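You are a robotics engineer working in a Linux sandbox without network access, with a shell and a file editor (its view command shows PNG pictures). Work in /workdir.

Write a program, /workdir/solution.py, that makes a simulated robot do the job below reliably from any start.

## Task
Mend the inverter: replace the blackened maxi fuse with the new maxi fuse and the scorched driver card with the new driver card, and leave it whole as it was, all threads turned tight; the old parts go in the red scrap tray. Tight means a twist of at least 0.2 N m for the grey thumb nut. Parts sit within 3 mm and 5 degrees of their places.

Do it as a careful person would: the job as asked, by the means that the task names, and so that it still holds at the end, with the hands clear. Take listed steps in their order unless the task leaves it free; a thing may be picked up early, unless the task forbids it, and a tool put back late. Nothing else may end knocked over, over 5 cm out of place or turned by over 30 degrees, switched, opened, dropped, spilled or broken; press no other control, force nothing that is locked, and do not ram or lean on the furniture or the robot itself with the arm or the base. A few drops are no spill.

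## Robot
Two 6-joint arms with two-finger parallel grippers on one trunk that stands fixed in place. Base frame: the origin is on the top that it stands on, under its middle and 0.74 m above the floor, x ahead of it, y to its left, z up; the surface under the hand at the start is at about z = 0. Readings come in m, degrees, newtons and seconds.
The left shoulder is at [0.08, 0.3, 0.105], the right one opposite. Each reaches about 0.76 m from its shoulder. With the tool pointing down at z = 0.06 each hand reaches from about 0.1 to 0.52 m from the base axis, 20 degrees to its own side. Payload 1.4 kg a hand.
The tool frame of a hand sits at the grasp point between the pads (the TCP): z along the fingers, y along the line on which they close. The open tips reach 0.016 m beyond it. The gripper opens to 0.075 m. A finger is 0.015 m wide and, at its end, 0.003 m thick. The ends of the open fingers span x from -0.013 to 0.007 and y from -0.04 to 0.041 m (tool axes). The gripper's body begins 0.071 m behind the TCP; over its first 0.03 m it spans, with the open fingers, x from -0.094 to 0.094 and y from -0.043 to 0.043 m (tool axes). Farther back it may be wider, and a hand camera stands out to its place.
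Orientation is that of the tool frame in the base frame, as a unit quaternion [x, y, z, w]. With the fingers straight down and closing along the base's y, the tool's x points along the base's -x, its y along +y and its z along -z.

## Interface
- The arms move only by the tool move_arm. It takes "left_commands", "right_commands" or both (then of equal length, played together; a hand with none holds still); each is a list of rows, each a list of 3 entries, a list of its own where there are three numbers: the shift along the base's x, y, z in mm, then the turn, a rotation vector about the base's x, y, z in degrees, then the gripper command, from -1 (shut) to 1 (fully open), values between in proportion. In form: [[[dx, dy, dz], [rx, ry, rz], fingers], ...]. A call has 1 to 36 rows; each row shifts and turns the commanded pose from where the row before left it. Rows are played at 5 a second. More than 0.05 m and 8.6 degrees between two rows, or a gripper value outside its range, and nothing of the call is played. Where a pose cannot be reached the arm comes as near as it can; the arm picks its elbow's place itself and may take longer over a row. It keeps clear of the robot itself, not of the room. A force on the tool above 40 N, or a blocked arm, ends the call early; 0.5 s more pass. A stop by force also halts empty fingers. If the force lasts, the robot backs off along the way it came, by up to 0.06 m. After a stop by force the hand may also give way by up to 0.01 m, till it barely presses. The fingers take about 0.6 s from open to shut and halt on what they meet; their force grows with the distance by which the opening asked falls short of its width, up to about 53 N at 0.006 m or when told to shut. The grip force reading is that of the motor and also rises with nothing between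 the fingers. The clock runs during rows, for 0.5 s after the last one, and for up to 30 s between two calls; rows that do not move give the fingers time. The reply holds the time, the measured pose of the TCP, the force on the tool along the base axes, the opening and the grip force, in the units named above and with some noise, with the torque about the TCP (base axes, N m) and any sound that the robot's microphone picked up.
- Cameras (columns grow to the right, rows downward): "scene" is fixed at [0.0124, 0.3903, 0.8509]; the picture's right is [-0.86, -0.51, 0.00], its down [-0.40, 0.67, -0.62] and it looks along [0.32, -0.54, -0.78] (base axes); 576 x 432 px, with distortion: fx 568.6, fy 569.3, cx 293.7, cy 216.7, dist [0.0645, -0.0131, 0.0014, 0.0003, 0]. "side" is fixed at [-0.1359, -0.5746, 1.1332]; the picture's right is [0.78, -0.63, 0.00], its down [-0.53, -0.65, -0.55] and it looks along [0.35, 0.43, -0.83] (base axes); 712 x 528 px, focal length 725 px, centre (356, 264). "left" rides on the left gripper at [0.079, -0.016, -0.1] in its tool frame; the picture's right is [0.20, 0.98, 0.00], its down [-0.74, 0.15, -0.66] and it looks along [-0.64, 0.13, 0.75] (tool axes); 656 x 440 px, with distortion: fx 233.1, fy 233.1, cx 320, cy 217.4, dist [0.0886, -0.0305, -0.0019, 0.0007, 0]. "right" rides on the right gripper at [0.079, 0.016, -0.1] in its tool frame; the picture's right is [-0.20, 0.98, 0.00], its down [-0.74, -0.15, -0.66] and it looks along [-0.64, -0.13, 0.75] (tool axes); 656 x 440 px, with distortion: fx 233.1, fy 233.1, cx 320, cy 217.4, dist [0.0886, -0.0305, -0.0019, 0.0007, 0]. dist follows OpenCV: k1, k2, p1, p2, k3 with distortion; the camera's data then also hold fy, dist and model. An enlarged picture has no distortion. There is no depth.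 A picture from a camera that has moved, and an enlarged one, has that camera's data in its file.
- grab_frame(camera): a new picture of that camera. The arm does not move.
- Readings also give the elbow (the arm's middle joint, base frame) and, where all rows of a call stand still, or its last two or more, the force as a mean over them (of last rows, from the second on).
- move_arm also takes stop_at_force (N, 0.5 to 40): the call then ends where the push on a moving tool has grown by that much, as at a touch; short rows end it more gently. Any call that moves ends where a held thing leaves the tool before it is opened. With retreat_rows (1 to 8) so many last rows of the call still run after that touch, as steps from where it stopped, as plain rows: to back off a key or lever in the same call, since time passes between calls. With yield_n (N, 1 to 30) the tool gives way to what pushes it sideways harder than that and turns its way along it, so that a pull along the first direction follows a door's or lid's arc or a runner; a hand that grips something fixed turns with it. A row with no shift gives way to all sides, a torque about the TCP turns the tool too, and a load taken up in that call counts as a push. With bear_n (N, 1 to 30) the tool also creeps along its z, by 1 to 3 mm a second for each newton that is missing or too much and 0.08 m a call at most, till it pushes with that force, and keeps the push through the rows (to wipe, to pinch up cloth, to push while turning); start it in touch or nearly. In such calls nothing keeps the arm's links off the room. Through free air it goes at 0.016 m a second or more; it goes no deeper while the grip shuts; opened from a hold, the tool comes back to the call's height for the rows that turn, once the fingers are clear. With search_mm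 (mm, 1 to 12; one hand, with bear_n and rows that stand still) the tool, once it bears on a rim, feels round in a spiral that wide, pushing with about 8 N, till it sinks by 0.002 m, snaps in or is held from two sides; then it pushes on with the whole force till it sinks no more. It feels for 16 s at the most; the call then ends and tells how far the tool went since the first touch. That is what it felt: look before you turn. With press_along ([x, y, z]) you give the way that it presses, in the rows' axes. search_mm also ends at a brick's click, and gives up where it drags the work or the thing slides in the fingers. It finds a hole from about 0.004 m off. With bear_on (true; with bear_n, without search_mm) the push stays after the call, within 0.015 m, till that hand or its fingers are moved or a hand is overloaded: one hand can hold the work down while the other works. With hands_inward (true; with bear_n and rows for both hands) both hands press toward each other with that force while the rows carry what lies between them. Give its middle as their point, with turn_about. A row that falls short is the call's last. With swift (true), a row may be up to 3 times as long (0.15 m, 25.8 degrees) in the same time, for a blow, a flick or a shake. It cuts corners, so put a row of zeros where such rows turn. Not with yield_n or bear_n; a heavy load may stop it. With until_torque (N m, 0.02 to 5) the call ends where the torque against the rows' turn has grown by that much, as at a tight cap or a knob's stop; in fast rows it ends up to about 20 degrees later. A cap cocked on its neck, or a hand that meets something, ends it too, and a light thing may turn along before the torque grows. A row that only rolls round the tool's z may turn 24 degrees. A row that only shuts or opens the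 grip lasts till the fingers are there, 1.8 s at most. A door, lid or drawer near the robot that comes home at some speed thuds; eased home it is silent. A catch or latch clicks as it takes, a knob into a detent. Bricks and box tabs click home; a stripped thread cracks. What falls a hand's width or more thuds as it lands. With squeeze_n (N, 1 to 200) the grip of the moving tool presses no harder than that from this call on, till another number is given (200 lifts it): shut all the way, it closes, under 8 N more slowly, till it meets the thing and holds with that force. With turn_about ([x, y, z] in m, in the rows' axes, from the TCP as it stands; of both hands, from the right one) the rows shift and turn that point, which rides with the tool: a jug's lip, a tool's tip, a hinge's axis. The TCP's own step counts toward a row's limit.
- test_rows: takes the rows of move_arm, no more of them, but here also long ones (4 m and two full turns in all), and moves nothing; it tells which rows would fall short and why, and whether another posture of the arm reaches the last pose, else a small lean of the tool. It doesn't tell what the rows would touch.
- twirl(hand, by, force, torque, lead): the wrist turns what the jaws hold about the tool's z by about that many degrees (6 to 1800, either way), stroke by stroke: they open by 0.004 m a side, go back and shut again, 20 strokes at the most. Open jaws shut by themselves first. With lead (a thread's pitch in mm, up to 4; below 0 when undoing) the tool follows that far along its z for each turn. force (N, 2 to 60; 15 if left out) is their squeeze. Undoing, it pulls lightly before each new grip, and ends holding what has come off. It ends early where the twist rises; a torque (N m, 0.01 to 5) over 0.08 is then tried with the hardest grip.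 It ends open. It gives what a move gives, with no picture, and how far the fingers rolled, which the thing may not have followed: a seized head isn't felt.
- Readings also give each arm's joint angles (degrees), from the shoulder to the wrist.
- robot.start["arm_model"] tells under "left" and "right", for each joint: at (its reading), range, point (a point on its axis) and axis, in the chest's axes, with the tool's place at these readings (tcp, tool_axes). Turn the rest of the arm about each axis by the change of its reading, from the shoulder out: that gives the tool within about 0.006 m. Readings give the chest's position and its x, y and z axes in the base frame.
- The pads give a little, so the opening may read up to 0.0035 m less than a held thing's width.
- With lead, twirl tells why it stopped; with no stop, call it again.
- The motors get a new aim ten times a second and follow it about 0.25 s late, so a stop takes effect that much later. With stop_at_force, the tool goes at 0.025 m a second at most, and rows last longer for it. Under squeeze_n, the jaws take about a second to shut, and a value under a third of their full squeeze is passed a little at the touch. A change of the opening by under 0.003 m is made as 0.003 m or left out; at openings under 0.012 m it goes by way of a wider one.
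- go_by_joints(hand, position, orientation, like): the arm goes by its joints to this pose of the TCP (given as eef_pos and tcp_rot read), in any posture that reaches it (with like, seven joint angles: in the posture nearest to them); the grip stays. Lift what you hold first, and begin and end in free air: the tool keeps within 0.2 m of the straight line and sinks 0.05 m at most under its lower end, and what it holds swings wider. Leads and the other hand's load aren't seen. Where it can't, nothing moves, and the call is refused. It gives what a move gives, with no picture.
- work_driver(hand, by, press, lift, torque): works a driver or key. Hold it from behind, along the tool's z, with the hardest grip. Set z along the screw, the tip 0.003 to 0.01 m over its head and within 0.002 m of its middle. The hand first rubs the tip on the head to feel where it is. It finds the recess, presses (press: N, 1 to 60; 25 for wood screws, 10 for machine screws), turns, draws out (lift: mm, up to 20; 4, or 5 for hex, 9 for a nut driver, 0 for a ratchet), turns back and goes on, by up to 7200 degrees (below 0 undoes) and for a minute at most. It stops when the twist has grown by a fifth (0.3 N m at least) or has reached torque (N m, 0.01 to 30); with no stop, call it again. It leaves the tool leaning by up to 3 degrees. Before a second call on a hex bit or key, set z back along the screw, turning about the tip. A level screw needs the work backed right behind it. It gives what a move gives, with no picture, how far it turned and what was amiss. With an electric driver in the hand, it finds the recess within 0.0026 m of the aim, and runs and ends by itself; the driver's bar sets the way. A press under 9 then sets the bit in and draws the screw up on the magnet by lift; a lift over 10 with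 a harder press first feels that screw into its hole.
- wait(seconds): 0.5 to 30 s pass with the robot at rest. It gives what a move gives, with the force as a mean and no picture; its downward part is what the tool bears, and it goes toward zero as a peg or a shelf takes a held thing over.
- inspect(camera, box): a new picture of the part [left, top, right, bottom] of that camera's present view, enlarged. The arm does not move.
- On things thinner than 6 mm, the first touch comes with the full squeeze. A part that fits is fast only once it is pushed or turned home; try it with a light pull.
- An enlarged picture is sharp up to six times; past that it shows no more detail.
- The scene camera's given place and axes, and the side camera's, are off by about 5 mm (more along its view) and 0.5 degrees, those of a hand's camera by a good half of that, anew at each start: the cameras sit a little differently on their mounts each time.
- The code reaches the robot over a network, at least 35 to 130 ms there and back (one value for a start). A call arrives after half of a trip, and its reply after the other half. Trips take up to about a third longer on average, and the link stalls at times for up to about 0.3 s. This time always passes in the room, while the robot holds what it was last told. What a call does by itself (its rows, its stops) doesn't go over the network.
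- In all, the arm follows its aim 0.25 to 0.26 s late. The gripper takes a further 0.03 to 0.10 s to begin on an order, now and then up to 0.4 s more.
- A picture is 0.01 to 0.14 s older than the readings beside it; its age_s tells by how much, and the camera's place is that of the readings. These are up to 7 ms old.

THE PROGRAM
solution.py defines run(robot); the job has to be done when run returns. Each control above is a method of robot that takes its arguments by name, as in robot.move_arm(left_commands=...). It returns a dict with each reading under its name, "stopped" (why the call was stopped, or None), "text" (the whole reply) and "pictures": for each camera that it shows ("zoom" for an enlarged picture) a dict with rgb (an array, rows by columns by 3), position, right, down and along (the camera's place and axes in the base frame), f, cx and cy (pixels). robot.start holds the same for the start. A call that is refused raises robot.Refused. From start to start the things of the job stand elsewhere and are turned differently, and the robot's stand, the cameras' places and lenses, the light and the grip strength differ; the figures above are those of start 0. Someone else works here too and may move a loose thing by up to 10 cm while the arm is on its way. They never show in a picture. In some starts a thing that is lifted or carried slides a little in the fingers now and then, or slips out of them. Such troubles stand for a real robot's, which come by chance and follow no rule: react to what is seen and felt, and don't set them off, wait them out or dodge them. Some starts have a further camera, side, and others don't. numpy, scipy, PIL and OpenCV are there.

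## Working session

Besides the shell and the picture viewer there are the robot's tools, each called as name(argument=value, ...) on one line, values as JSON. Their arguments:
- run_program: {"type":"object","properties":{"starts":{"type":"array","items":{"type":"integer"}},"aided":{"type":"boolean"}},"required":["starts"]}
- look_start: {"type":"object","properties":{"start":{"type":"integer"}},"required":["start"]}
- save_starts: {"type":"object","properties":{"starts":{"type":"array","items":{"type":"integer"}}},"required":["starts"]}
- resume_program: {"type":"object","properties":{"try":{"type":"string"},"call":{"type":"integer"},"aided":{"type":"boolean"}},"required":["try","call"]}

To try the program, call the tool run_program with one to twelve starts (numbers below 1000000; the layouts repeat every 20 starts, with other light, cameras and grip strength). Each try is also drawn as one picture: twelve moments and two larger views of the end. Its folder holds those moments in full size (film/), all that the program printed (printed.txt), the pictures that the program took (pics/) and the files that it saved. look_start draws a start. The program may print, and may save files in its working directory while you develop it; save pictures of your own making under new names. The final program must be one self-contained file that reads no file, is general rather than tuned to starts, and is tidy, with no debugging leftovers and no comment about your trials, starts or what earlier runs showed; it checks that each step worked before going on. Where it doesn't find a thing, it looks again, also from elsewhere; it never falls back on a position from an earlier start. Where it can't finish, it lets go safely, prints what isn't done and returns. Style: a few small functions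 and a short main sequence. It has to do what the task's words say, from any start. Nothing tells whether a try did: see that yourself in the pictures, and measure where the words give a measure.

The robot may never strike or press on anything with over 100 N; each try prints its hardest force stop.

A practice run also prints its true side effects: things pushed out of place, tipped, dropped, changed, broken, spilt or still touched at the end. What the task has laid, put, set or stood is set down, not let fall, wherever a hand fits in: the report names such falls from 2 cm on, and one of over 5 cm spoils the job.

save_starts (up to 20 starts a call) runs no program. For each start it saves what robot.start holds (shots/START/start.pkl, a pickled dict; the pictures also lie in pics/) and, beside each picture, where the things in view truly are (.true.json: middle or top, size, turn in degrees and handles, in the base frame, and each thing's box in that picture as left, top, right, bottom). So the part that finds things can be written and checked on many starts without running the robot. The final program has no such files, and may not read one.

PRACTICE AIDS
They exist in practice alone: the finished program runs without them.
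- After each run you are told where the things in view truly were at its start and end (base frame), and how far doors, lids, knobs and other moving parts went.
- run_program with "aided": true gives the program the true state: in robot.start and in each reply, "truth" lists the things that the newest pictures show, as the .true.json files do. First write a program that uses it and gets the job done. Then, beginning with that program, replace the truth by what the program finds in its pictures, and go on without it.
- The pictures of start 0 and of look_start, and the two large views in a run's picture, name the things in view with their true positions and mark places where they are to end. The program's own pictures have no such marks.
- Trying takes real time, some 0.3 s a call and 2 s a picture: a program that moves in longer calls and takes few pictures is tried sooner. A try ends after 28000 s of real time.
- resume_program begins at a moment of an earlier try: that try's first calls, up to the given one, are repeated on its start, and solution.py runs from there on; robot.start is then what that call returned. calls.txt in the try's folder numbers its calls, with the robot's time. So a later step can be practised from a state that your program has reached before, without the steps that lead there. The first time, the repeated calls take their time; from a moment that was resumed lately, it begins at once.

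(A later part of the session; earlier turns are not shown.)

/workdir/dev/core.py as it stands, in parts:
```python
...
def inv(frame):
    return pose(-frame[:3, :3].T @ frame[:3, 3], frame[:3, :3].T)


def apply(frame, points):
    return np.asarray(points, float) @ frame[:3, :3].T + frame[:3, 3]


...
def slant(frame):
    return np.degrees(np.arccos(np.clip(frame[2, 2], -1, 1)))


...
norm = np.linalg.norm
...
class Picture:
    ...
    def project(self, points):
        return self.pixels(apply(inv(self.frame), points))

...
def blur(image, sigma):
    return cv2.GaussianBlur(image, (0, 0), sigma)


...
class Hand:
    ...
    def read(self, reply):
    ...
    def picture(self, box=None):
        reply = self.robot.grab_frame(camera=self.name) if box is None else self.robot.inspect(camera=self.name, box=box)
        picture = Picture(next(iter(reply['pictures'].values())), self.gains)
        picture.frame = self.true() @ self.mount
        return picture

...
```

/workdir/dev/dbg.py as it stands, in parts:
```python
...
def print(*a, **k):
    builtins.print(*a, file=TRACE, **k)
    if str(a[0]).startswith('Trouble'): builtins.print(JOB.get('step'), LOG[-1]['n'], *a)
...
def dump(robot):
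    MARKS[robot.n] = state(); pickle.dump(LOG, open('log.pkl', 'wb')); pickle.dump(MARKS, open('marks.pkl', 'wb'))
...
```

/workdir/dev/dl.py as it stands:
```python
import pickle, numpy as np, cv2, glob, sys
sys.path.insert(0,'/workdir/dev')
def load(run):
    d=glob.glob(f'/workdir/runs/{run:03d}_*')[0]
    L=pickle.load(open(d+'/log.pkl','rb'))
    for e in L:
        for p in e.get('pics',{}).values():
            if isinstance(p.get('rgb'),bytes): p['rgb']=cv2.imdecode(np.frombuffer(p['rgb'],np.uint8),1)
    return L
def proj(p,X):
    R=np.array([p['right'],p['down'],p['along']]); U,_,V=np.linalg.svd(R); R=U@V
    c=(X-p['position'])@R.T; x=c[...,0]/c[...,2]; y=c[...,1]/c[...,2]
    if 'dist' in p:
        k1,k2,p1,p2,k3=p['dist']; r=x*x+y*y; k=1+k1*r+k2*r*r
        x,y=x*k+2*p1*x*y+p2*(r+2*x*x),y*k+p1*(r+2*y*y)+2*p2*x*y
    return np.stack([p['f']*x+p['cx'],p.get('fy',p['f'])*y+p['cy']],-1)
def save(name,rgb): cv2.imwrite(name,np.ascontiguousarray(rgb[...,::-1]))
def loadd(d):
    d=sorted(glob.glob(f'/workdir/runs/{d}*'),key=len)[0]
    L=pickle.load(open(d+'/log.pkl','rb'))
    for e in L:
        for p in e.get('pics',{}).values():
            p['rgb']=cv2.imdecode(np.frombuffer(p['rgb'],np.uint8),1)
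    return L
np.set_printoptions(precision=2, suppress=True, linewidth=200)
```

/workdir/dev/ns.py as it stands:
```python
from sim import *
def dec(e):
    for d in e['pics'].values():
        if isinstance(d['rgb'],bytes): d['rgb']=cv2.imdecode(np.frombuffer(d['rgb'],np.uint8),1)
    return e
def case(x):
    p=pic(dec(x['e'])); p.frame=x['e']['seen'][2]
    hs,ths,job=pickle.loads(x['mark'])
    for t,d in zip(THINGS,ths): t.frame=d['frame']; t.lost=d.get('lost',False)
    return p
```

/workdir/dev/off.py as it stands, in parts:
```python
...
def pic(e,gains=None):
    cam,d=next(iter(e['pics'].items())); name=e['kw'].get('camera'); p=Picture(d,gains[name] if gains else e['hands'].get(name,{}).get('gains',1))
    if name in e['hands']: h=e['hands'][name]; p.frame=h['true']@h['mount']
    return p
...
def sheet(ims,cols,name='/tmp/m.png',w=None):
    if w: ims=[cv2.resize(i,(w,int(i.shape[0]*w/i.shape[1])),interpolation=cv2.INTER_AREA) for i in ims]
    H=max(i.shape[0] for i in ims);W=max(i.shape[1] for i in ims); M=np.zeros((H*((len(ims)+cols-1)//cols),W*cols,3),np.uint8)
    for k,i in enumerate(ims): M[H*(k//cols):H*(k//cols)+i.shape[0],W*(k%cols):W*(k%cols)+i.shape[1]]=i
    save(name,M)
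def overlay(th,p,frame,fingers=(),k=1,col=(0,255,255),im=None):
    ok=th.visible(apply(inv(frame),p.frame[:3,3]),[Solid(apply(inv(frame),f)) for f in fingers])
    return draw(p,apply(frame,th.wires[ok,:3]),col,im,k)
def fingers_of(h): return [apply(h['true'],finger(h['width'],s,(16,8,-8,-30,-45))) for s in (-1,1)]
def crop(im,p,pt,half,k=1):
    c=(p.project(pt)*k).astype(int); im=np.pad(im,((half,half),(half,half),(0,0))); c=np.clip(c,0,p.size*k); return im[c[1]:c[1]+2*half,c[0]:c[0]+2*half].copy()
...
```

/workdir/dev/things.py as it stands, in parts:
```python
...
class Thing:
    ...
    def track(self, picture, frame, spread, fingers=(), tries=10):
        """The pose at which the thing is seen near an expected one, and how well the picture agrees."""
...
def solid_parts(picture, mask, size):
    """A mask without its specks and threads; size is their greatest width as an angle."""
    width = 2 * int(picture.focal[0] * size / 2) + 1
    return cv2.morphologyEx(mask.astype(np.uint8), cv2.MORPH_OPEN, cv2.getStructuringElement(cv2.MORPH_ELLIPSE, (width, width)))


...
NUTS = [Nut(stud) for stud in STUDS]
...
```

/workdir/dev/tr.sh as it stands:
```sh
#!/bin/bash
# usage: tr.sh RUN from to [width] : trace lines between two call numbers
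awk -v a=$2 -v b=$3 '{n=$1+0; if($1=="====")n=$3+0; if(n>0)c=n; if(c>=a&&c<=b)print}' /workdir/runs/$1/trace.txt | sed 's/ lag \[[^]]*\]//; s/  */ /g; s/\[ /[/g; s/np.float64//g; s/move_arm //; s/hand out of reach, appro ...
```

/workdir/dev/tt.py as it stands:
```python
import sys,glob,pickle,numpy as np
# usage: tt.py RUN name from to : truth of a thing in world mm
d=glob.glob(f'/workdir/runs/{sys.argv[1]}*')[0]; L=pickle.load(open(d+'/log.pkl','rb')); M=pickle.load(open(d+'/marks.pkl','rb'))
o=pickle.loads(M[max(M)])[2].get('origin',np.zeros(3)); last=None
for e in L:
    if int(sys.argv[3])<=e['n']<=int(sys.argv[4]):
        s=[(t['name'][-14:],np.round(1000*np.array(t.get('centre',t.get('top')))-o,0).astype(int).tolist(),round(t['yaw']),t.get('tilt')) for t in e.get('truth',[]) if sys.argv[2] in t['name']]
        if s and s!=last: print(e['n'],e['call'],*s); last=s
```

View /tmp/m.png

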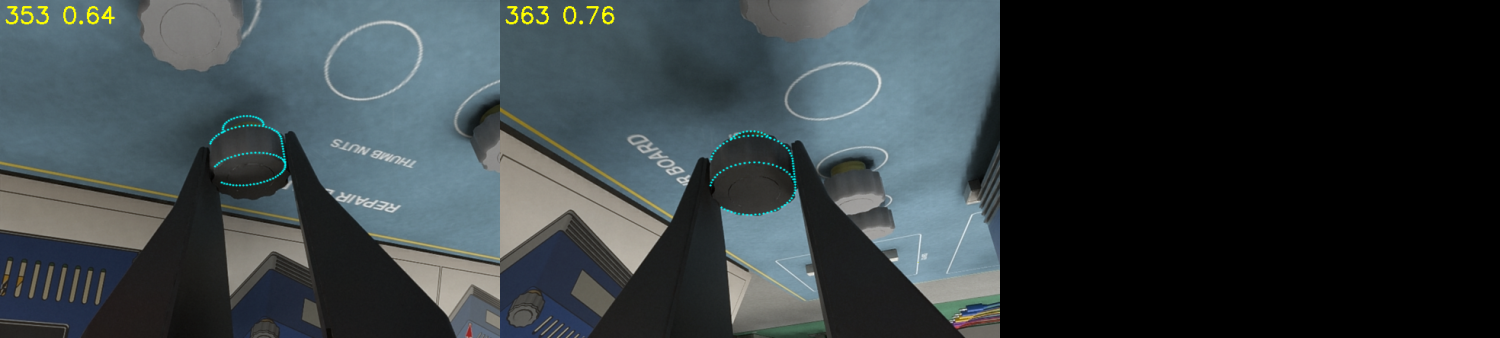

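```bash
cd /workdir && export PYTHONPATH=$PYTHONPATH:/workdir/dev; cat dev/sim.py; cat /tmp/nuttest.py; ls runs | tr '\n' ' ' | cut -c1-3000; df -h /workdir | tail -1
```

```text
from off import *
exec(open('/workdir/dev/things.py').read()); exec(open('/workdir/dev/job.py').read())
class Fake:
    def __init__(s,i): s.start=shot(i)[0]
STANDS={0:(325,0),1:(325,-50),2:(325,100),3:(325,250),5:(325,50),8:(275,100),19:(275,0)}
ORIGIN={0:0,12:0,13:0,1:1,2:2,4:2,6:2,9:2,3:3,5:5,7:5,10:5,11:5,15:5,16:5,17:5,18:5,8:8,14:8,19:19}
def hands(i):
    r=Fake(i); L,R=Hand(r,'left'),Hand(r,'right'); L.other,R.other=R,L
    for h in (L,R): h.placed=pose((*(-np.array(STANDS[ORIGIN[i]])),0))@h.foot
    return L,R
def restore(run,n):
    """Hands and things as they were at a mark."""
    hs,ths,job=pickle.loads(pickle.load(open(glob.glob(f'/workdir/runs/{run}*')[0]+'/marks.pkl','rb'))[n]); H={}
    for k in hs:
        h=Hand.__new__(Hand); h.aim,h.barred=[],[]; h.__dict__.update(hs[k]); h.load=None if h.load is None else THINGS[h.load]; H[k]=h
    H['left'].other,H['right'].other=H['right'],H['left']
    for t,d in zip(THINGS,ths): t.frame=d['frame']; t.lost=d.get('lost',False)
    return H['left'],H['right']
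from ns import *
import time
np.set_printoptions(precision=0,suppress=True,linewidth=220)
D=pickle.load(open('/tmp/nutset.pkl','rb')); ims={}; G=sys.modules['sim'].__dict__
mode=sys.argv[1]
for k,x in enumerate(D):
    real=norm((x['c']-x['near'])[:2])<30 and not (norm(abs(x['c'][:2])-(51,86))<3)
    if real!=(mode=='real') or (mode!='real' and k%3): continue
    p=case(x); th=THINGS[x['e']['seen'][0]]; th.upset=True; t0=time.time(); h=x['e']['hands'][x['e']['kw']['camera']]
    f,s=th.lying(p,x['near'],fingers_of(h)+look_alikes(th)); m=apply(f,-8.5*Z); c,tilt,_=min(x['all'],key=lambda t:norm(t[0]-m)); dbg=[]
    best=lambda tl:max([d for d in dbg if d[0]==tl],key=lambda d:d[2]-2*d[3],default=(0,0,0,0))
    if mode=='real' or s>.3: print(k,'true',x['tilt'],'found %.0f score %.2f'%(slant(f),s),'err',m-x['c'] if real else m-c,'| up %.2f %.3f lean %.2f %.3f'%(*best(0)[2:],*best(46)[2:]),'%.1fs'%(time.time()-t0))
    im=overlay(th,p,f); cv2.putText(im,f"{k} t{x['tilt']} {s:.2f} f{slant(f):.0f}",(5,30),0,1,(255,255,0),2); ims[k]=im
pickle.dump(ims,open(f'/tmp/ims_{mode}.pkl','wb'))
002_start9 003_start9 004_start9 005_start12 005_start4 005_start5 006_start4 007_start4 008_start4 009_start4 010_start4 011_start1 011_start12 011_start4 011_start5 012_start1 012_start19 012_start3 012_start4 013_start19 014_start19 015_start20 015_start21 015_start22 015_start26 015_start28 015_start29 015_start30 015_start31 015_start36 015_start38 016_start22 016_start25 016_start31 017_start0 018_start1 019_start1 019_start19 019_start2 019_start3 020_start19 021_start19 022_start19 023_start19 024_start19 025_start19 026_start19 027_start19 028_start19 029_start40 029_start41 029_start42 029_start43 029_start44 029_start48 029_start49 029_start50 030_start40 030_start41 030_start44 030_start45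 030_start46 030_start47 030_start51 030_start52 030_start53 030_start54 030_start55 030_start56 031_start40 032_start40 033_start41 033_start45 033_start47 033_start54 033_start56 033_start57 033_start58 033_start59 033_start60 033_start62 033_start63 033_start64 034_start0 034_start1 034_start12 034_start14 034_start17 034_start19 034_start2 034_start3 034_start4 034_start5 034_start7 034_start8 035_start0 035_start1 035_start12 035_start14 035_start17 035_start19 035_start2 035_start3 035_start4 035_start5 035_start7 035_start8 036_start100 036_start101 036_start102 036_start103 036_start104 036_start105 036_start106 036_start107 036_start108 036_start109 036_start110 036_start111 037_start102 037_start103 037_start105 037_start106 037_start108 037_start109 037_start112 037_start113 037_start114 037_start115 037_start116 037_start117 
/dev/vda        252G   15G   68G  18% /
```

```bash
cd /workdir && export PYTHONPATH=$PYTHONPATH:/workdir/dev; cat dev/off.py; cat > /tmp/heldset.py <<'E'
from sim import *
D=[]
for run in ('033','034','035','037'):
  for d in sorted(glob.glob(f'/workdir/runs/{run}_*')):
    L=pickle.load(open(d+'/log.pkl','rb')); M=pickle.load(open(d+'/marks.pkl','rb')); o=pickle.loads(M[max(M)])[2]['origin']
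    steps=sorted((n,pickle.loads(b)[2]['step']) for n,b in M.items()); last=None
    for e in L:
        if 'left_finger_force' in e: last=e
        if 'seen' in e and 7<=e['seen'][0]<=10:
            cam=e['kw']['camera']; h=e['hands'][cam]
            if 22<h['width']<28 and last[cam+'_finger_force']>15:
                nuts=[(1000*np.array(t['centre'])-o,t.get('tilt')) for t in e.get('truth',[]) if 'nut' in t['name'] and 'centre' in t]
                if not nuts: continue
                c,tilt=min(nuts,key=lambda t:norm(t[0]-h['true'][:3,3]))
                if norm(c-h['true'][:3,3])<25:
                    s=max([s for n,s in steps if n<e['n']],default=0)
                    D.append(dict(run=d[14:],e={k:e[k] for k in ('pics','seen','hands','kw','n','call')},c=c,tilt=tilt,step=s))
pickle.dump(D,open('/tmp/heldset.pkl','wb')); print(len(D))
E
python3 /tmp/heldset.py
```

```text
import sys; sys.path.insert(0,'/workdir/dev')
from core import *
from dl import loadd, save
import pickle, json, glob
def shot(i):
    s=pickle.load(open(f'/workdir/shots/{i}/start.pkl','rb'))
    th={}
    for f in glob.glob(f'/workdir/shots/{i}/pics/*.true.json'):
        for t in json.load(open(f))['things']: th.setdefault(t['name'],t)
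    return s,th
def pic(e,gains=None):
    cam,d=next(iter(e['pics'].items())); name=e['kw'].get('camera'); p=Picture(d,gains[name] if gains else e['hands'].get(name,{}).get('gains',1))
    if name in e['hands']: h=e['hands'][name]; p.frame=h['true']@h['mount']
    return p
def draw(p,pts,col=(0,255,0),im=None,k=1):
    im=cv2.resize(p.rgb.astype(np.uint8),None,fx=k,fy=k,interpolation=cv2.INTER_CUBIC) if im is None else im
    for x,y in (p.project(pts)+.5)*k-.5:
        if abs(x)<5000 and abs(y)<5000: cv2.circle(im,(int(round(x*16)),int(round(y*16))),12,col,-1,cv2.LINE_AA,4)
    return im
def sheet(ims,cols,name='/tmp/m.png',w=None):
    if w: ims=[cv2.resize(i,(w,int(i.shape[0]*w/i.shape[1])),interpolation=cv2.INTER_AREA) for i in ims]
    H=max(i.shape[0] for i in ims);W=max(i.shape[1] for i in ims); M=np.zeros((H*((len(ims)+cols-1)//cols),W*cols,3),np.uint8)
    for k,i in enumerate(ims): M[H*(k//cols):H*(k//cols)+i.shape[0],W*(k%cols):W*(k%cols)+i.shape[1]]=i
    save(name,M)
def overlay(th,p,frame,fingers=(),k=1,col=(0,255,255),im=None):
    ok=th.visible(apply(inv(frame),p.frame[:3,3]),[Solid(apply(inv(frame),f)) for f in fingers])
    return draw(p,apply(frame,th.wires[ok,:3]),col,im,k)
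def fingers_of(h): return [apply(h['true'],finger(h['width'],s,(16,8,-8,-30,-45))) for s in (-1,1)]
def crop(im,p,pt,half,k=1):
    c=(p.project(pt)*k).astype(int); im=np.pad(im,((half,half),(half,half),(0,0))); c=np.clip(c,0,p.size*k); return im[c[1]:c[1]+2*half,c[0]:c[0]+2*half].copy()
def gains_of(L):
    g={}
    for cam in ('left','right'):
        p=pic([e for e in L if e['call']=='grab_frame' and e['kw']['camera']==cam][0],{cam:1})
        c=plan_view(p,p.rgb,np.arange(-100,200,6),np.arange(-370,371,6),8); r,gr,b=c.transpose(2,0,1); g[cam]=white_balance(c[(.62*b<r)&(r<.97*b)&(gr>40)],(.8,1,1.1))
    return g
326
```

```bash
cd /workdir && export PYTHONPATH=$PYTHONPATH:/workdir/dev; cat > /tmp/h1.py <<'E'
from sim import *
np.set_printoptions(precision=1,suppress=True,linewidth=220)
D=pickle.load(open('/tmp/heldset.pkl','rb')); R=[]
for k,x in enumerate(D):
    e=x['e']; _,f,cam,s,f0=e['seen']; h=e['hands'][e['kw']['camera']]; T=h['true']
    if np.ndim(f0)<2: continue
    err=T[:3,:3].T@(apply(f,-8.5*Z)-x['c']); pri=T[:3,:3].T@(apply(f0,-8.5*Z)-x['c'])
    R.append(np.r_[k,s,err,pri,x['step'],apply(inv(T),x['c']),x['tilt'] or 0,slant(f)])
R=np.array(R); print(len(R))
print('median err',np.median(R[:,2:5],0),'prior',np.median(R[:,5:8],0))
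for lo,hi in ((-1,.3),(.3,.4),(.4,.5),(.5,.6),(.6,.7),(.7,.8),(.8,1.1)):
    m=(R[:,1]>lo)&(R[:,1]<=hi); e=norm(R[m,2:5],axis=1); p=norm(R[m,5:8],axis=1)
    if m.sum(): print(lo,hi,m.sum(),'err',np.percentile(e,[50,80,95,100]),'prior',np.percentile(p,[50,80,95,100]))
for r in R:
    if norm(r[2:5])>4 or norm(r[5:8])>5: print(int(r[0]),D[int(r[0])]['run'],D[int(r[0])]['e']['n'],'s%d %.2f'%(r[8],r[1]),'err',r[2:5],'prior',r[5:8],'intool',r[9:12],'tilt',r[12:])
E
python3 /tmp/h1.py | cut -c1-170 | head -90
```

```text
326
median err [-0.4  0.3  0.5] prior [ 0.3  0.3 -0.4]
-1 0.3 28 err [ 3.   4.2 14.2 18.9] prior [ 1.6  3.6 14.  17.9]
0.3 0.4 17 err [2.8 4.9 7.3 7.5] prior [1.3 2.2 4.7 7.4]
0.4 0.5 20 err [3.  3.6 5.6 5.6] prior [ 2.   4.  16.  18.1]
0.5 0.6 40 err [1.7 2.4 6.7 8.5] prior [1.6 2.5 3.5 6.1]
0.6 0.7 95 err [ 1.5  2.1  3.2 10.7] prior [1.9 3.1 4.6 5.9]
0.7 0.8 96 err [1.7 2.3 3.1 6.6] prior [ 2.8  3.6  6.  10.6]
0.8 1.1 30 err [1.6 2.4 3.2 3.6] prior [2.2 3.6 4.5 5.7]
13 033_start45 832 s15 0.35 err [-2.3  0.3  3.3] prior [1.3 0.5 0.4] intool [-3.3  0.3 10.1] tilt [0.  4.2]
22 033_start47 1303 s16 0.76 err [-1.   0.3 -2.1] prior [ 0.4  0.3 -5.9] intool [ 0.9 -0.7 18. ] tilt [0.  1.2]
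30 033_start54 914 s16 0.67 err [ 1.4  0.9 -2.2] prior [ 2.5  0.6 -5. ] intool [-2.  -0.2 14.1] tilt [1.  0.7]
49 033_start58 269 s4 0.28 err [-2.1 -0.8  3.8] prior [-2.1  0.4  3. ] intool [ 3.  -0.3  8.5] tilt [1.  3.3]
73 033_start62 290 s4 0.64 err [-2.5 -2.6 -4.6] prior [-2.1 -2.4 -3.1] intool [ 2.7  2.3 14.6] tilt [2.  1.1]
74 033_start62 415 s5 0.74 err [-3.5  1.9 -1.5] prior [-1.5  1.9 -0.6] intool [ 2.2 -1.4 12.1] tilt [1.  0.8]
79 033_start63 127 s2 0.05 err [ -3.3 -12.   -1. ] prior [-0.8 -0.5 -0.9] intool [ 1.7  0.5 12.2] tilt [1.  0.5]
85 033_start63 1137 s16 0.87 err [ 1.1  3.2 -1.4] prior [ 2.   2.3 -4.9] intool [ 2.7 -2.8 19.8] tilt [1.  2.1]
89 033_start64 284 s4 0.31 err [-0.1 -2.1 -4. ] prior [ 2.4 -1.1 -3.1] intool [-1.5  1.1 14.5] tilt [1.  1.7]
93 033_start64 1105 s16 0.68 err [ 0.8  0.7 -1.9] prior [ 2.7  0.9 -5.2] intool [ 0.4 -0.4 18.5] tilt [0. 3.]
116 034_start14 629 s5 0.48 err [-2.9  0.7  2.5] prior [ 6.5  0.1 14.5] intool [-5.5 -0.2 -3.1] tilt [1.  2.8]
118 034_start14 1321 s15 0.23 err [ 1.6 -0.3 -1.8] prior [ 4.6  0.4 -6.6] intool [-4.1 -0.6 20.5] tilt [29.   3.8]
119 034_start14 1409 s15 0.30 err [ 0.2  0.2 -0.5] prior [ 3.7  0.4 -6.4] intool [-3.2 -0.6 20.3] tilt [25.  2.]
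121 034_start14 1879 s17 0.24 err [ 5.9  1.  17.9] prior [ 5.9 -0.7 16.9] intool [-3.2 -0.2 -6.6] tilt [2.  4.2]
144 034_start3 1410 s15 0.52 err [-3.6  2.   6.3] prior [ 0.3  0.8 -1.3] intool [-1.2 -0.2 11.9] tilt [0.  5.5]
157 034_start5 1676 s14 0.13 err [-1.2 -0.8  6.6] prior [-2.1 -0.2  7.9] intool [ 7.7 -0.   3.9] tilt [41.   3.5]
168 034_start7 1353 s15 0.43 err [-2.5  1.   4.9] prior [0.5 1.4 1.3] intool [-0.3 -0.7  9.9] tilt [0. 5.]
173 034_start8 532 s5 0.76 err [ 0.3 -0.7 -2.4] prior [-0.5 -1.  -6.2] intool [ 1.4  1.  17.5] tilt [2. 1.]
183 035_start0 643 s5 0.16 err [ 6.2 -1.2 13.8] prior [ 6.4  0.2 15.9] intool [-5.5 -0.2 -4.5] tilt [1.  8.5]
189 035_start12 252 s3 0.53 err [-2.3  1.8  3.5] prior [0.6 1.  0.3] intool [-0.7 -0.4 10.2] tilt [1.  3.3]
194 035_start14 604 s5 0.43 err [-2.6  1.   1.5] prior [ 3.2  0.7 14.2] intool [-2.3 -0.6 -2.9] tilt [1.  1.8]
197 035_start19 403 s3 0.42 err [-3.6  1.2  4.1] prior [ 3.7  0.5 17.7] intool [-2.8 -0.5 -6.3] tilt [0.  3.8]
219 035_start8 133 s2 0.57 err [6.4 1.1 1.3] prior [6.  0.2 1.3] intool [-5.  -0.3 10.1] tilt [2.  0.4]
229 037_start103 391 s5 0.72 err [ 0.2 -1.2 -1.2] prior [ 1.1 -0.9 -5.6] intool [-0.2  1.  17.2] tilt [1.  0.8]
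231 037_start103 907 s15 0.31 err [-3.6  2.   5.9] prior [ 0.3  0.9 -0.7] intool [-0.7 -0.8 11.1] tilt [0.  1.4]
232 037_start103 1006 s15 0.75 err [-3.7  0.9  4.3] prior [-4.6  1.5  5.8] intool [ 0.4 -0.4 11.1] tilt [1.  3.9]
233 037_start103 1038 s15 0.33 err [-3.7  2.   6.2] prior [0.5 1.3 0.3] intool [ 0.  -0.7 10.1] tilt [0.  1.9]
234 037_start103 1126 s15 0.79 err [-3.9  1.6  5. ] prior [-4.6  1.6  7.1] intool [ 1.  -0.3  9.3] tilt [0.  0.6]
235 037_start103 1157 s15 0.35 err [-3.6  0.9  6. ] prior [-0.3  0.5  1.3] intool [ 1.3 -0.3 10.1] tilt [0.  3.8]
236 037_start103 1259 s15 0.79 err [-3.3  0.7  5.3] prior [-3.6  1.   5.7] intool [ 1.3 -0.4 10.3] tilt [0.  4.5]
237 037_start103 1282 s15 0.22 err [-3.   1.   5.5] prior [ 1.  -0.1 -0.4] intool [ 0.4  0.  12.6] tilt [0.  2.4]
239 037_start103 1407 s15 0.34 err [-2.4  0.8  4.1] prior [-0.3  0.   0.1] intool [ 1.9 -0.1 12.4] tilt [1.  3.1]
240 037_start103 1508 s15 0.67 err [-2.8  0.9  4.6] prior [-2.7  1.   4.3] intool [ 2.2 -0.4 12.2] tilt [0. 4.]
241 037_start103 1534 s15 0.32 err [-2.   0.8  4.4] prior [ 0.4  0.1 -0.1] intool [ 0.4 -0.2 11.7] tilt [0.  4.7]
310 037_start116 271 s4 0.51 err [-2.4 -1.   8.1] prior [-2.5  1.1  2. ] intool [ 3.4 -1.1  9.4] tilt [2.  8.5]
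311 037_start116 353 s5 0.64 err [-3.4 -2.2  9.8] prior [-0.6  0.2 -1.5] intool [ 1.4 -0.1 12.9] tilt [ 1.  13.7]
312 037_start116 363 s5 0.76 err [-1.3 -1.1  1.3] prior [-3.5 -2.5  9.7] intool [ 1.5  0.2 13.1] tilt [15.  14.9]
325 037_start117 1134 s17 0.48 err [-2.8 -0.2  3.5] prior [ 2.5  0.5 -0.2] intool [-4.  -0.6  9.7] tilt [0.  2.6]
```

```bash
cd /workdir && export PYTHONPATH=$PYTHONPATH:/workdir/dev; cat > /tmp/h2.py <<'E'
from sim import *
D=pickle.load(open('/tmp/heldset.pkl','rb')); ims=[]
for k in map(int,sys.argv[1:]):
    x=D[k]; e=x['e']; p=pic(e); p.frame=e['seen'][2]; th=NUTS[0]; th.upset=False
    im=np.clip(255*(p.rgb/255)**.55,0,255).astype(np.uint8)
    m=th.colour(p).astype(np.uint8); cs=cv2.findContours(m,cv2.RETR_LIST,cv2.CHAIN_APPROX_NONE)[0]
    im=np.ascontiguousarray(im); cv2.drawContours(im,cs,-1,(255,0,0),1)
    im=overlay(th,p,e['seen'][1],fingers_of(e['hands'][e['kw']['camera']]),im=im)
    c=crop(im,p,x['c'],100); c=cv2.resize(c,None,fx=2,fy=2); cv2.putText(c,f"{k} {e['seen'][3]:.2f}",(5,30),0,1,(255,255,0),2); ims.append(c)
    px=p.project(x['c']+8.5*Z).astype(int); print(k,blur(p.rgb,3)[px[1],px[0]].round(),e['hands'][e['kw']['camera']]['gains'].round(2))
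sheet(ims,4)
E
python3 /tmp/h2.py 231 13 144 168 189 310 311 325 79 49 89 219
```

```text
Traceback (most recent call last):
  File "/tmp/h2.py", line 4, in <module>
    x=D[k]; e=x['e']; p=pic(e); p.frame=e['seen'][2]; th=NUTS[0]; th.upset=False
                        ~~~^^^
  File "/workdir/dev/off.py", line 12, in pic
    cam,d=next(iter(e['pics'].items())); name=e['kw'].get('camera'); p=Picture(d,gains[name] if gains else e['hands'].get(name,{}).get('gains',1))
                                                                       ~~~~~~~^^^^^^^^^^^^^^^^^^^^^^^^^^^^^^^^^^^^^^^^^^^^^^^^^^^^^^^^^^^^^^^^^^^^
  File "/workdir/dev/core.py", line 117, in __init__
    self.rgb = np.float32(data['rgb'] * gains)
                          ~~~~~~~~~~~~^~~~~~~
numpy._core._exceptions._UFuncNoLoopError: ufunc 'multiply' did not contain a loop with signature matching types (dtype('S437744'), dtype('float64')) -> None
```

View /tmp/m.png

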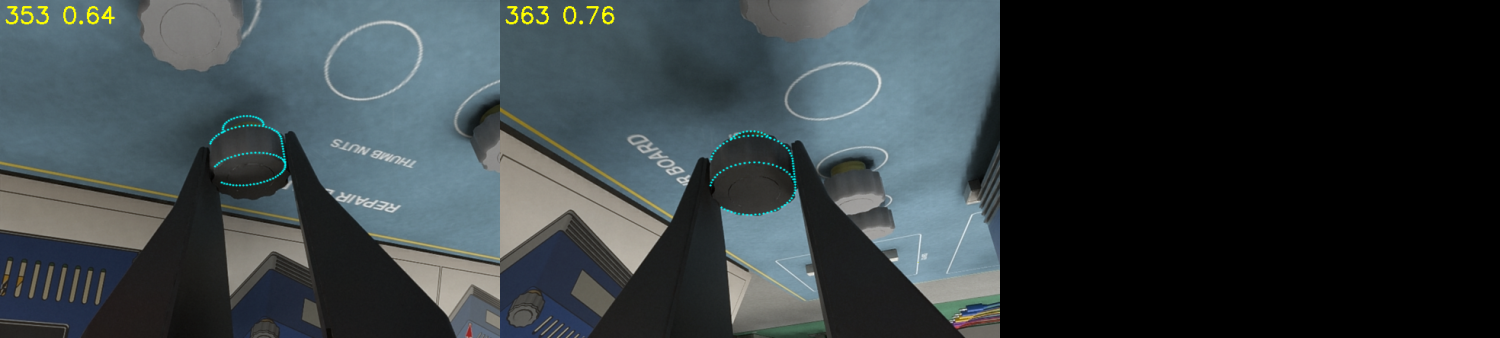

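```bash
cd /workdir && export PYTHONPATH=$PYTHONPATH:/workdir/dev; cat dev/dl.py | head -20; cat > /tmp/hs.py <<'E'
from sim import *
D=pickle.load(open('/tmp/heldset.pkl','rb'))
def case(x):
    e=dict(x['e']); e['pics']={c:dict(p,rgb=cv2.imdecode(np.frombuffer(p['rgb'],np.uint8),1)) for c,p in e['pics'].items()}
    p=pic(e); p.frame=e['seen'][2]; return e,p
E
sed -i 's/^from sim import \*/from hs import */; s/^D=pickle.load(open(.\/tmp\/heldset.pkl.,.rb.)); ims/ims/; s/e=x\[.e.\]; p=pic(e); p.frame=e\[.seen.\]\[2\];/e,p=case(x);/' /tmp/h2.py; python3 /tmp/h2.py 231 13 144 168 189 310 311 325 79 49 89 219
```

```text
import pickle, numpy as np, cv2, glob, sys
sys.path.insert(0,'/workdir/dev')
def load(run):
    d=glob.glob(f'/workdir/runs/{run:03d}_*')[0]
    L=pickle.load(open(d+'/log.pkl','rb'))
    for e in L:
        for p in e.get('pics',{}).values():
            if isinstance(p.get('rgb'),bytes): p['rgb']=cv2.imdecode(np.frombuffer(p['rgb'],np.uint8),1)
    return L
def proj(p,X):
    R=np.array([p['right'],p['down'],p['along']]); U,_,V=np.linalg.svd(R); R=U@V
    c=(X-p['position'])@R.T; x=c[...,0]/c[...,2]; y=c[...,1]/c[...,2]
    if 'dist' in p:
        k1,k2,p1,p2,k3=p['dist']; r=x*x+y*y; k=1+k1*r+k2*r*r
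        x,y=x*k+2*p1*x*y+p2*(r+2*x*x),y*k+p1*(r+2*y*y)+2*p2*x*y
    return np.stack([p['f']*x+p['cx'],p.get('fy',p['f'])*y+p['cy']],-1)
def save(name,rgb): cv2.imwrite(name,np.ascontiguousarray(rgb[...,::-1]))
def loadd(d):
    d=sorted(glob.glob(f'/workdir/runs/{d}*'),key=len)[0]
    L=pickle.load(open(d+'/log.pkl','rb'))
231 [44. 43. 41.] [0.97 1.   1.05]
13 [53. 54. 53.] [1.1  1.   0.93]
144 [46. 46. 44.] [0.97 1.   1.06]
168 [43. 42. 41.] [0.98 1.   0.99]
189 [41. 40. 39.] [1.04 1.   0.96]
310 [45. 43. 41.] [0.91 1.   1.07]
311 [38. 36. 34.] [0.91 1.   1.07]
325 [37. 36. 34.] [1.03 1.   1.  ]
79 [116. 114. 114.] [1.01 1.   0.99]
49 [28. 27. 25.] [0.98 1.   1.05]
89 [72. 74. 76.] [1.05 1.   1.01]
219 [142. 143. 141.] [0.97 1.   0.99]
```

View /tmp/m.png

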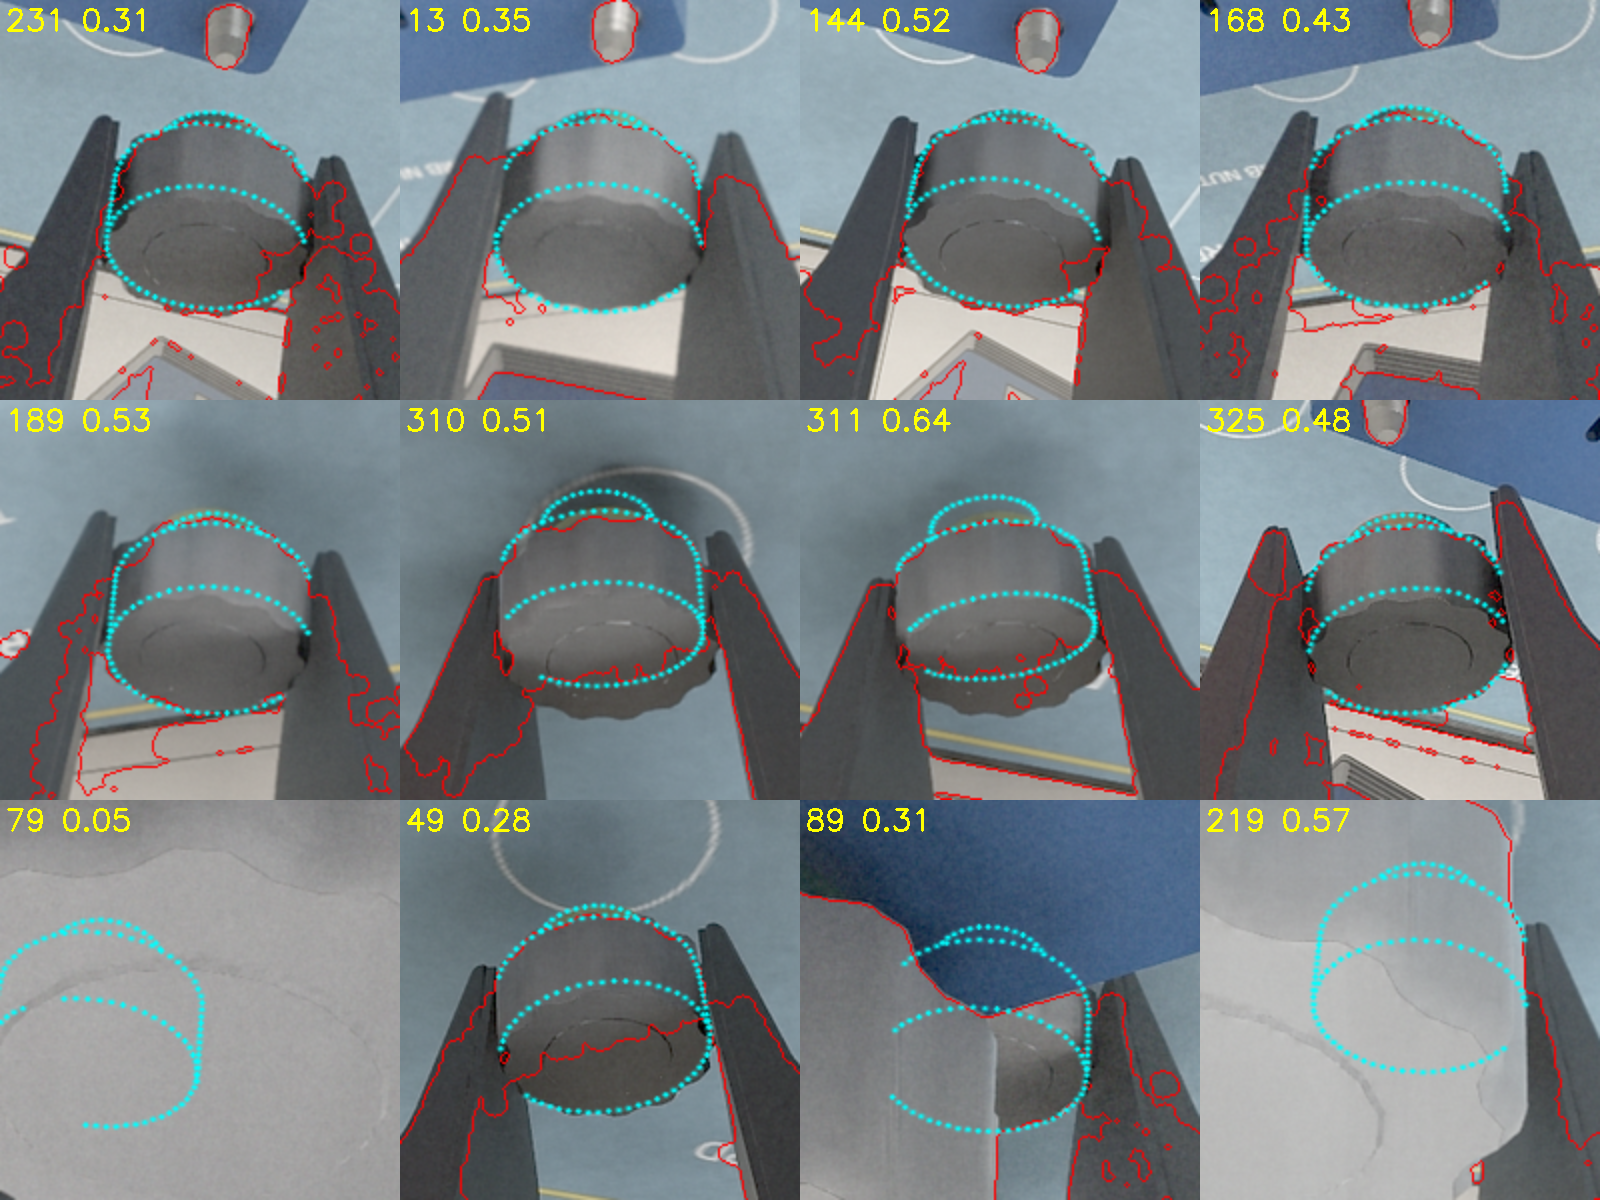

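```bash
cd /workdir && export PYTHONPATH=$PYTHONPATH:/workdir/dev; cat > /tmp/h3.py <<'E'
from hs import *
import time
np.set_printoptions(precision=1,suppress=True,linewidth=220)
th=NUTS[0]; th.upset=False; add=float(sys.argv[1]); out=[]
def metal(picture):
    red, green, blue = blur(picture.rgb, 1).transpose(2, 0, 1) + 1
    return solid_parts(picture,(red > .82 * blue) & (red < (1.15-add/150) * blue+add) & (red > .85 * green), .018)
th.colour=metal
for k,x in enumerate(D):
    if np.ndim(x['e']['seen'][4])<2: continue
    e,p=case(x); f0=e['seen'][4]; h=e['hands'][e['kw']['camera']]; sp=np.array([3,3,3,3,3,3.])
    f,s=th.track(p,f0,sp,fingers_of(h),8); f2,s2=(f,s) if s>=.5 else th.track(p,f0,2*sp,fingers_of(h),24)
    out.append((k,f0,f,s,f2,s2,p.frame[:3,3],h['true'],x['c']))
pickle.dump(out,open(f'/tmp/h3_{sys.argv[1]}.pkl','wb'))
E
(time python3 /tmp/h3.py 0) 2>&1 | grep real & (time python3 /tmp/h3.py 8) 2>&1 | grep real; wait
cat > /tmp/h4.py <<'E'
from hs import *
np.set_printoptions(precision=1,suppress=True,linewidth=220)
for name in sys.argv[1:]:
  O=pickle.load(open(f'/tmp/h3_{name}.pkl','rb')); O=[o for o in O if not (D[o[0]]['run']=='037_start103' and D[o[0]]['e']['n']>1000)]
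  print(name,'scores',np.percentile([max(o[3],o[5]) for o in O],[5,10,25,50]).round(2).tolist())
  for label,sp,dep in (('raw',None,0),('prior',0,0),('b',(1.5,1.5,4),4),('b',(1.5,1.5,4),8),('b',(1.5,1.5,4),2.5),('b',(1,1,4),4),('b',(2,2,4),4),('b',(3,3,3),4),('b',(1.5,1.5,3),5)):
    E=[]
    for k,f0,f,s,f2,s2,eye,T,c in O:
        if s2>s: f,s=f2,s2
        a,b=apply(f0,-8.5*Z),apply(f,-8.5*Z)
        if s<=.3 or sp==0: b=a
        elif sp:
            r=(b-eye)/norm(b-eye); P=np.diag(np.square(sp)); b=a+P@np.linalg.solve(P+.5**2*np.eye(3)+dep**2*np.outer(r,r),b-a)
        E.append((norm((b-c)[:2]),abs(b-c)[2]))
    E=np.array(E); print(label,sp,dep,'lateral',np.percentile(E[:,0],[50,80,90,95,98,100]),'z',np.percentile(E[:,1],[50,80,90,95,98,100]))
E
python3 /tmp/h4.py 0 8
```

```text
real	2m29.606s
real	2m32.034s
0 scores [0.11, 0.2, 0.52, 0.67]
raw None 0 lateral [ 1.3  1.9  2.6  3.6  5.5 47.8] z [ 1.   1.8  2.4  3.   5.2 19.1]
prior 0 0 lateral [1.4 2.3 2.8 3.4 4.1 8.1] z [ 1.1  2.4  3.2  4.2  6.6 18. ]
b (1.5, 1.5, 4) 4 lateral [ 1.2  2.   2.6  2.9  4.1 35.6] z [ 1.1  2.2  2.8  3.4  5.1 42.7]
b (1.5, 1.5, 4) 8 lateral [ 1.3  2.1  2.7  3.2  4.2 34.3] z [ 1.2  2.4  3.   3.5  5.1 49.2]
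b (1.5, 1.5, 4) 2.5 lateral [ 1.2  1.9  2.4  2.9  3.9 37.6] z [ 1.   1.9  2.5  3.   5.1 35.4]
b (1, 1, 4) 4 lateral [ 1.3  2.1  2.7  3.2  4.  30. ] z [ 1.1  2.4  2.9  3.6  5.1 53.1]
b (2, 2, 4) 4 lateral [ 1.2  1.9  2.5  2.9  4.1 39.4] z [ 1.1  2.   2.6  3.2  5.1 34.5]
b (3, 3, 3) 4 lateral [ 1.2  1.8  2.4  3.1  5.3 45.8] z [ 1.   1.9  2.6  3.3  5.2 19.1]
b (1.5, 1.5, 3) 5 lateral [ 1.3  2.   2.7  3.1  4.2 36.5] z [ 1.1  2.3  2.9  3.4  5.1 38.2]
8 scores [0.11, 0.17, 0.48, 0.65]
raw None 0 lateral [ 1.2  1.9  2.3  3.1  5.2 47.8] z [ 1.   1.7  2.3  3.3  7.2 18. ]
prior 0 0 lateral [1.4 2.3 2.8 3.4 4.1 8.1] z [ 1.1  2.4  3.2  4.2  6.6 18. ]
b (1.5, 1.5, 4) 4 lateral [ 1.2  2.   2.6  3.   3.8 35.6] z [ 1.1  2.3  2.8  3.5  7.2 39.6]
b (1.5, 1.5, 4) 8 lateral [ 1.3  2.1  2.7  3.2  3.8 34.3] z [ 1.2  2.4  3.   3.8  7.2 45.4]
b (1.5, 1.5, 4) 2.5 lateral [ 1.2  2.   2.4  2.7  3.9 37.6] z [ 1.   2.   2.6  3.2  7.2 32.9]
b (1, 1, 4) 4 lateral [ 1.3  2.1  2.7  3.2  3.7 30. ] z [ 1.1  2.4  3.   3.7  7.2 48.4]
b (2, 2, 4) 4 lateral [ 1.2  1.9  2.5  2.8  4.  39.4] z [ 1.1  2.1  2.7  3.4  7.2 32.4]
b (3, 3, 3) 4 lateral [ 1.2  1.9  2.3  3.   4.2 45.8] z [ 1.   1.9  2.5  3.2  7.2 18.8]
b (1.5, 1.5, 3) 5 lateral [ 1.3  2.   2.6  3.   3.9 36.5] z [ 1.2  2.3  2.9  3.6  7.2 35.8]
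```

```bash
cd /workdir && export PYTHONPATH=$PYTHONPATH:/workdir/dev; dev/tr.sh 037_start103 904 1003 150 | grep -v "fix \|settle" | head -60; python3 dev/tt.py 037_start103 "thumb nut" 905 1003 | cut -c1-200 | head -0
```

```text
905 travel l p[47.3 85.6 124. ] e[-0.7 0.1 -1.4][0. 0.2 0.2] F [4.2 0.2 2.3] w 24.7 56.3
907 seen nut 0.22 [51.7 85.8 120.2 -1.1 1.8 8. ] change [1.2 -0.2 -1.9] [-1.2 1.4 -0.1]
907 seen nut 0.31 [55.5 87.4 116.7 1.3 -0.6 7.4] change [5.2 1.7 -5.4] [1.3 -0.9 -0.8]
910 glide l p[55.7 79.3 117.1] e[-0.3 0.1 -1.7][-0. 0.1 0.1] F [1.7 0.8 2.3] w 24.7 56.3
918 glide l p[58.1 79.8 112.6] e[2.2 0.6 2.8][0. -0.9 -0.5] F [0.2 -1.5 2. ] w 24.7 55.7
919 push [-0. -0. -4.] l p[58.1 79.1 107. ] F [0. -0.1 1.7] w 24.7 55.5
922 push [0. 0. 5.] l p[53.7 92.9 112.4] F [0. 0.7 -3.3] w 24.7 56.2
923 push [0. 0. 6.] l p[55.1 93.4 120.2] F [0.4 -0.3 -3.1] w 24.7 56.1
927 glide l p[56.6 79.3 118.3] e[0.6 0. -0.5][-0. -0. -0.1] F [4.4 0.7 1.8] w 24.7 55.6
930 glide l p[58.4 79.5 110.7] e[2.5 0.2 0.9][0.1 -1. -0. ] F [1.2 0.5 3.2] w 24.7 55.7
931 push [-0. -0. -4.] l p[57. 79.3 106.4] F [-0.3 -0.5 5. ] w 24.7 55.9
934 push [0. 0. 5.] l p[51.2 93.6 112.2] F [-0.3 1.2 -3.9] w 24.7 56.0
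935 push [0. 0. 6.] l p[52.2 93.5 119.9] F [0.2 0.7 -3.2] w 24.7 56.0
939 glide l p[57.6 79.7 116.7] e[-0.4 0.4 -2.1][-0.1 0.2 0.1] F [1.3 1.9 2.5] w 24.7 55.6
946 glide l p[59.9 79.4 110.2] e[2. 0.1 0.4][0. -0.7 -0. ] F [-0.2 -0.9 2.7] w 24.7 55.6
947 push [-0. -0. -4.] l p[59.6 79.3 106. ] F [-0.7 0.4 4.9] w 24.7 56.0
950 push [0. 0. 5.] l p[53.5 92. 112.4] F [1.2 -0.1 -3.1] w 24.7 55.8
951 push [0. 0. 6.] l p[53.6 92.3 120.7] F [-0.6 0.5 -4.3] w 24.7 55.7
955 glide l p[54.2 80.3 118.1] e[0.3 1. -0.7][-0.1 0.1 0.2] F [4.5 1. 3.6] w 24.7 56.3
963 glide l p[53.8 79.4 109.4] e[-0.2 0.1 -0.5][0.1 -0.3 0. ] F [-0.1 -0.6 2.2] w 24.7 55.6
964 push [-0. -0. -4.] l p[52.7 79.3 105.6] F [0.4 -0.6 7.7] w 24.7 56.1
967 push [0. 0. 5.] l p[45.8 96. 110. ] F [0.1 0.6 -3.7] w 24.7 55.1
968 push [0. 0. 6.] l p[46.1 96.1 117.4] F [-1.5 -0.6 -3.9] w 24.7 55.9
972 glide l p[56.2 82.4 118.2] e[0.3 1.1 -0.7][-0. 0. -0.1] F [4.5 0.6 1.6] w 24.7 56.5
980 glide l p[56.1 80.9 110.2] e[0.2 -0.3 0.4][-0. -0.2 -0.1] F [-0.3 0.4 3.2] w 24.7 55.7
981 push [-0. -0. -4.] l p[55. 80.5 105.8] F [1.2 0. 7. ] w 24.7 56.1
984 push [0. 0. 5.] l p[45.7 96.1 108.2] F [-1.1 -0.5 -3.9] w 24.7 55.2
985 push [0. 0. 6.] l p[45.8 96.4 115.5] F [0.1 -0.1 -3.5] w 24.7 56.3
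989 glide l p[57. 77.2 117.1] e[1.1 0. -1.7][0. 0.1 -0. ] F [5.1 1. 2.7] w 24.7 55.7
995 glide l p[57.1 77.4 109.2] e[1.1 0.2 -0.6][-0.1 -0.2 0.2] F [0.5 -1.1 2. ] w 24.7 56.0
996 push [-0. -0. -4.] l p[56.8 75.9 101. ] F [-1.3 -1.2 2.6] w 24.7 55.7
999 push [0. 0. 5.] l p[52. 91.6 107.5] F [-0.2 -0.2 -4.1] w 24.7 55.8
1000 push [0. 0. 6.] l p[53.3 91.6 114.3] F [-0.4 1.2 -3. ] w 24.7 55.4
chose gap 12.0 cost 1.8 46 yaw 10 pitch 15 [109.9 109.5 32. ] 
```

```bash
cd /workdir && cat > /tmp/thr.py <<'E'
import glob,re,collections
for run in ('033','034','035','037'):
  for d in sorted(glob.glob(f'/workdir/runs/{run}_*')):
    t=open(d+'/trace.txt').read(); out=[]
    for seg in t.split('==== mark')[1:]:
        if 'start_thread' in seg.split('\n')[0]:
            z=[re.search(r'p\[([^\]]*)\]',l).group(1).split()[2] for l in seg.split('\n') if re.search(r'push \[-?0\. +-?0\. +-4\.\]',l)]
            out.append('/'.join(z))
    print(d[14:],' '.join(out)[:200])
E
python3 /tmp/thr.py
```

```text
033_start41 109.4 111.2 108. 108.7
033_start45 106.1 105.6 112.3 108.1
033_start47 105.5 112.2 110.4 107.6
033_start54 108.6 111.7 106.8 102.4
033_start56 106.5 113.2 107.7
033_start57 105.5 102.7 107.2 108.8
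033_start58 111. 109.2 107. 107.9
033_start59 108.5 108.2 106.8 106.
033_start60 104. 109. 110.2 106.
033_start62 106.3 107. 102.6 110.2
033_start63 104.3 113.9 112.8 107.7
033_start64 110. 111.9 110.8 112.8
034_start0 115.4 110.4 109.8
034_start1 107.2 110. 107.4
034_start12 106. 108.2  119.
034_start14 107.7  113.1/113./112.6/112.4/112.6/116.9 114.7/114.7/114.5/115.1/115.9/114.3 104.4
034_start17 106.2 107.7 110.7
034_start19 107.6 108.7 105.5
034_start2 104.6 111.8 106.7
034_start3 108.4 105.8/107./107.1/111.3/109.6 103.8
034_start4 104.7 110. 108.6  106.1
034_start5  112.7/114./113.4/111.5/113.3/111.9 105.7 107.9 106.6
034_start7  107.1 106.2 111. 103.7
034_start8 110.1 108.2/108.4/108.7/108.8/109.5/107.5 107.5/108.9/107.7/108.5/109.5/107. 106.8 102.2
035_start0 
035_start1 
035_start12 
035_start14 
035_start17 
035_start19 
035_start2 
035_start3 
035_start4 
035_start5 
035_start7 
035_start8 
037_start102 
037_start103 106.5 107./106.4/106./105.6/105.8/101. 98.6/102.6/102.5/101.7/99.6/104.9 99.1/103.3/103.4/103.7/108./103.1 100.1/99.8/97.5/103.2/100.3/98.2 102./101.5/100.5/102./110.5/100.3 101./99.9/97.8/106.5/100.1
037_start105 105.6 106.2 108.8 100.7
037_start106 104.5 108.2 103.3 108.5
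037_start108 111. 107.6 111.2 107.7
037_start109 108.2 103.8 106.7 109.8
037_start112 110.1 108.2 114.4 109.
037_start113 106. 107.2 107.5 105.5
037_start114 106.9 105.5 105.3 108.9
037_start115 109.2 111.1 112.1 104.3
037_start116 107.1 108.3 112.1 102.6
037_start117 104.2 112.7 110.4 102.9/103.2/107.
```

```bash
cd /workdir && export PYTHONPATH=$PYTHONPATH:/workdir/dev; cat runs/036_start102/printed.txt; sed -n 1172,1260p runs/036_start102/calls.txt | cut -c1-200 | head -60; ls runs/036_start102
```

```text
Trouble: the nut does not stay in its place.
Trouble: the left arm was stopped on its way.
Trouble: the left arm was stopped on its way.
Trouble: the nut does not stay in its place.
Trouble: the left arm was stopped on its way.
Trouble: the nut does not stay in its place.
Not done: screw a nut on.
1172 1747.6 s go_by_joints
1173 1750.1 s move_arm
1174 1751.0 s move_arm
1175 1754.8 s move_arm
1176 1758.2 s move_arm
1177 1759.9 s move_arm
1178 1760.0 s grab_frame
1179 1760.1 s inspect
1180 1762.5 s move_arm
1181 1765.9 s move_arm
1182 1770.5 s move_arm
1183 1773.1 s move_arm
1184 1773.9 s go_by_joints
1185 1774.6 s go_by_joints
1186 1775.4 s go_by_joints
1187 1777.4 s move_arm
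1188 1778.6 s move_arm
1189 1782.3 s move_arm
1190 1785.7 s move_arm
1191 1787.5 s move_arm
1192 1787.6 s grab_frame
1193 1787.7 s inspect
1194 1789.8 s move_arm
1195 1793.2 s move_arm
1196 1797.2 s move_arm
1197 1799.4 s move_arm
1198 1799.5 s grab_frame
1199 1799.6 s inspect
1200 1802.6 s move_arm
1201 1806.4 s move_arm
1202 1809.8 s move_arm
1203 1811.6 s move_arm
1204 1811.6 s grab_frame
1205 1811.7 s inspect
1206 1813.5 s move_arm
1207 1817.0 s move_arm
1208 1821.2 s move_arm
1209 1823.5 s move_arm
1210 1823.5 s grab_frame
1211 1823.6 s inspect
1212 1827.8 s move_arm
1213 1831.8 s move_arm
1214 1835.2 s move_arm
1215 1837.0 s move_arm
1216 1837.0 s grab_frame
1217 1837.1 s inspect
1218 1838.8 s move_arm
1219 1842.1 s move_arm
1220 1846.3 s move_arm
1221 1848.2 s move_arm
1222 1848.3 s grab_frame
1223 1848.4 s inspect
1224 1850.7 s go_by_joints
1225 1851.5 s go_by_joints
1226 1853.5 s move_arm
1227 1857.3 s move_arm
1228 1860.7 s move_arm
1229 1862.5 s move_arm
1230 1862.5 s grab_frame
1231 1862.6 s inspect
calls.txt
film
film.png
pics
printed.txt
solution.py
```

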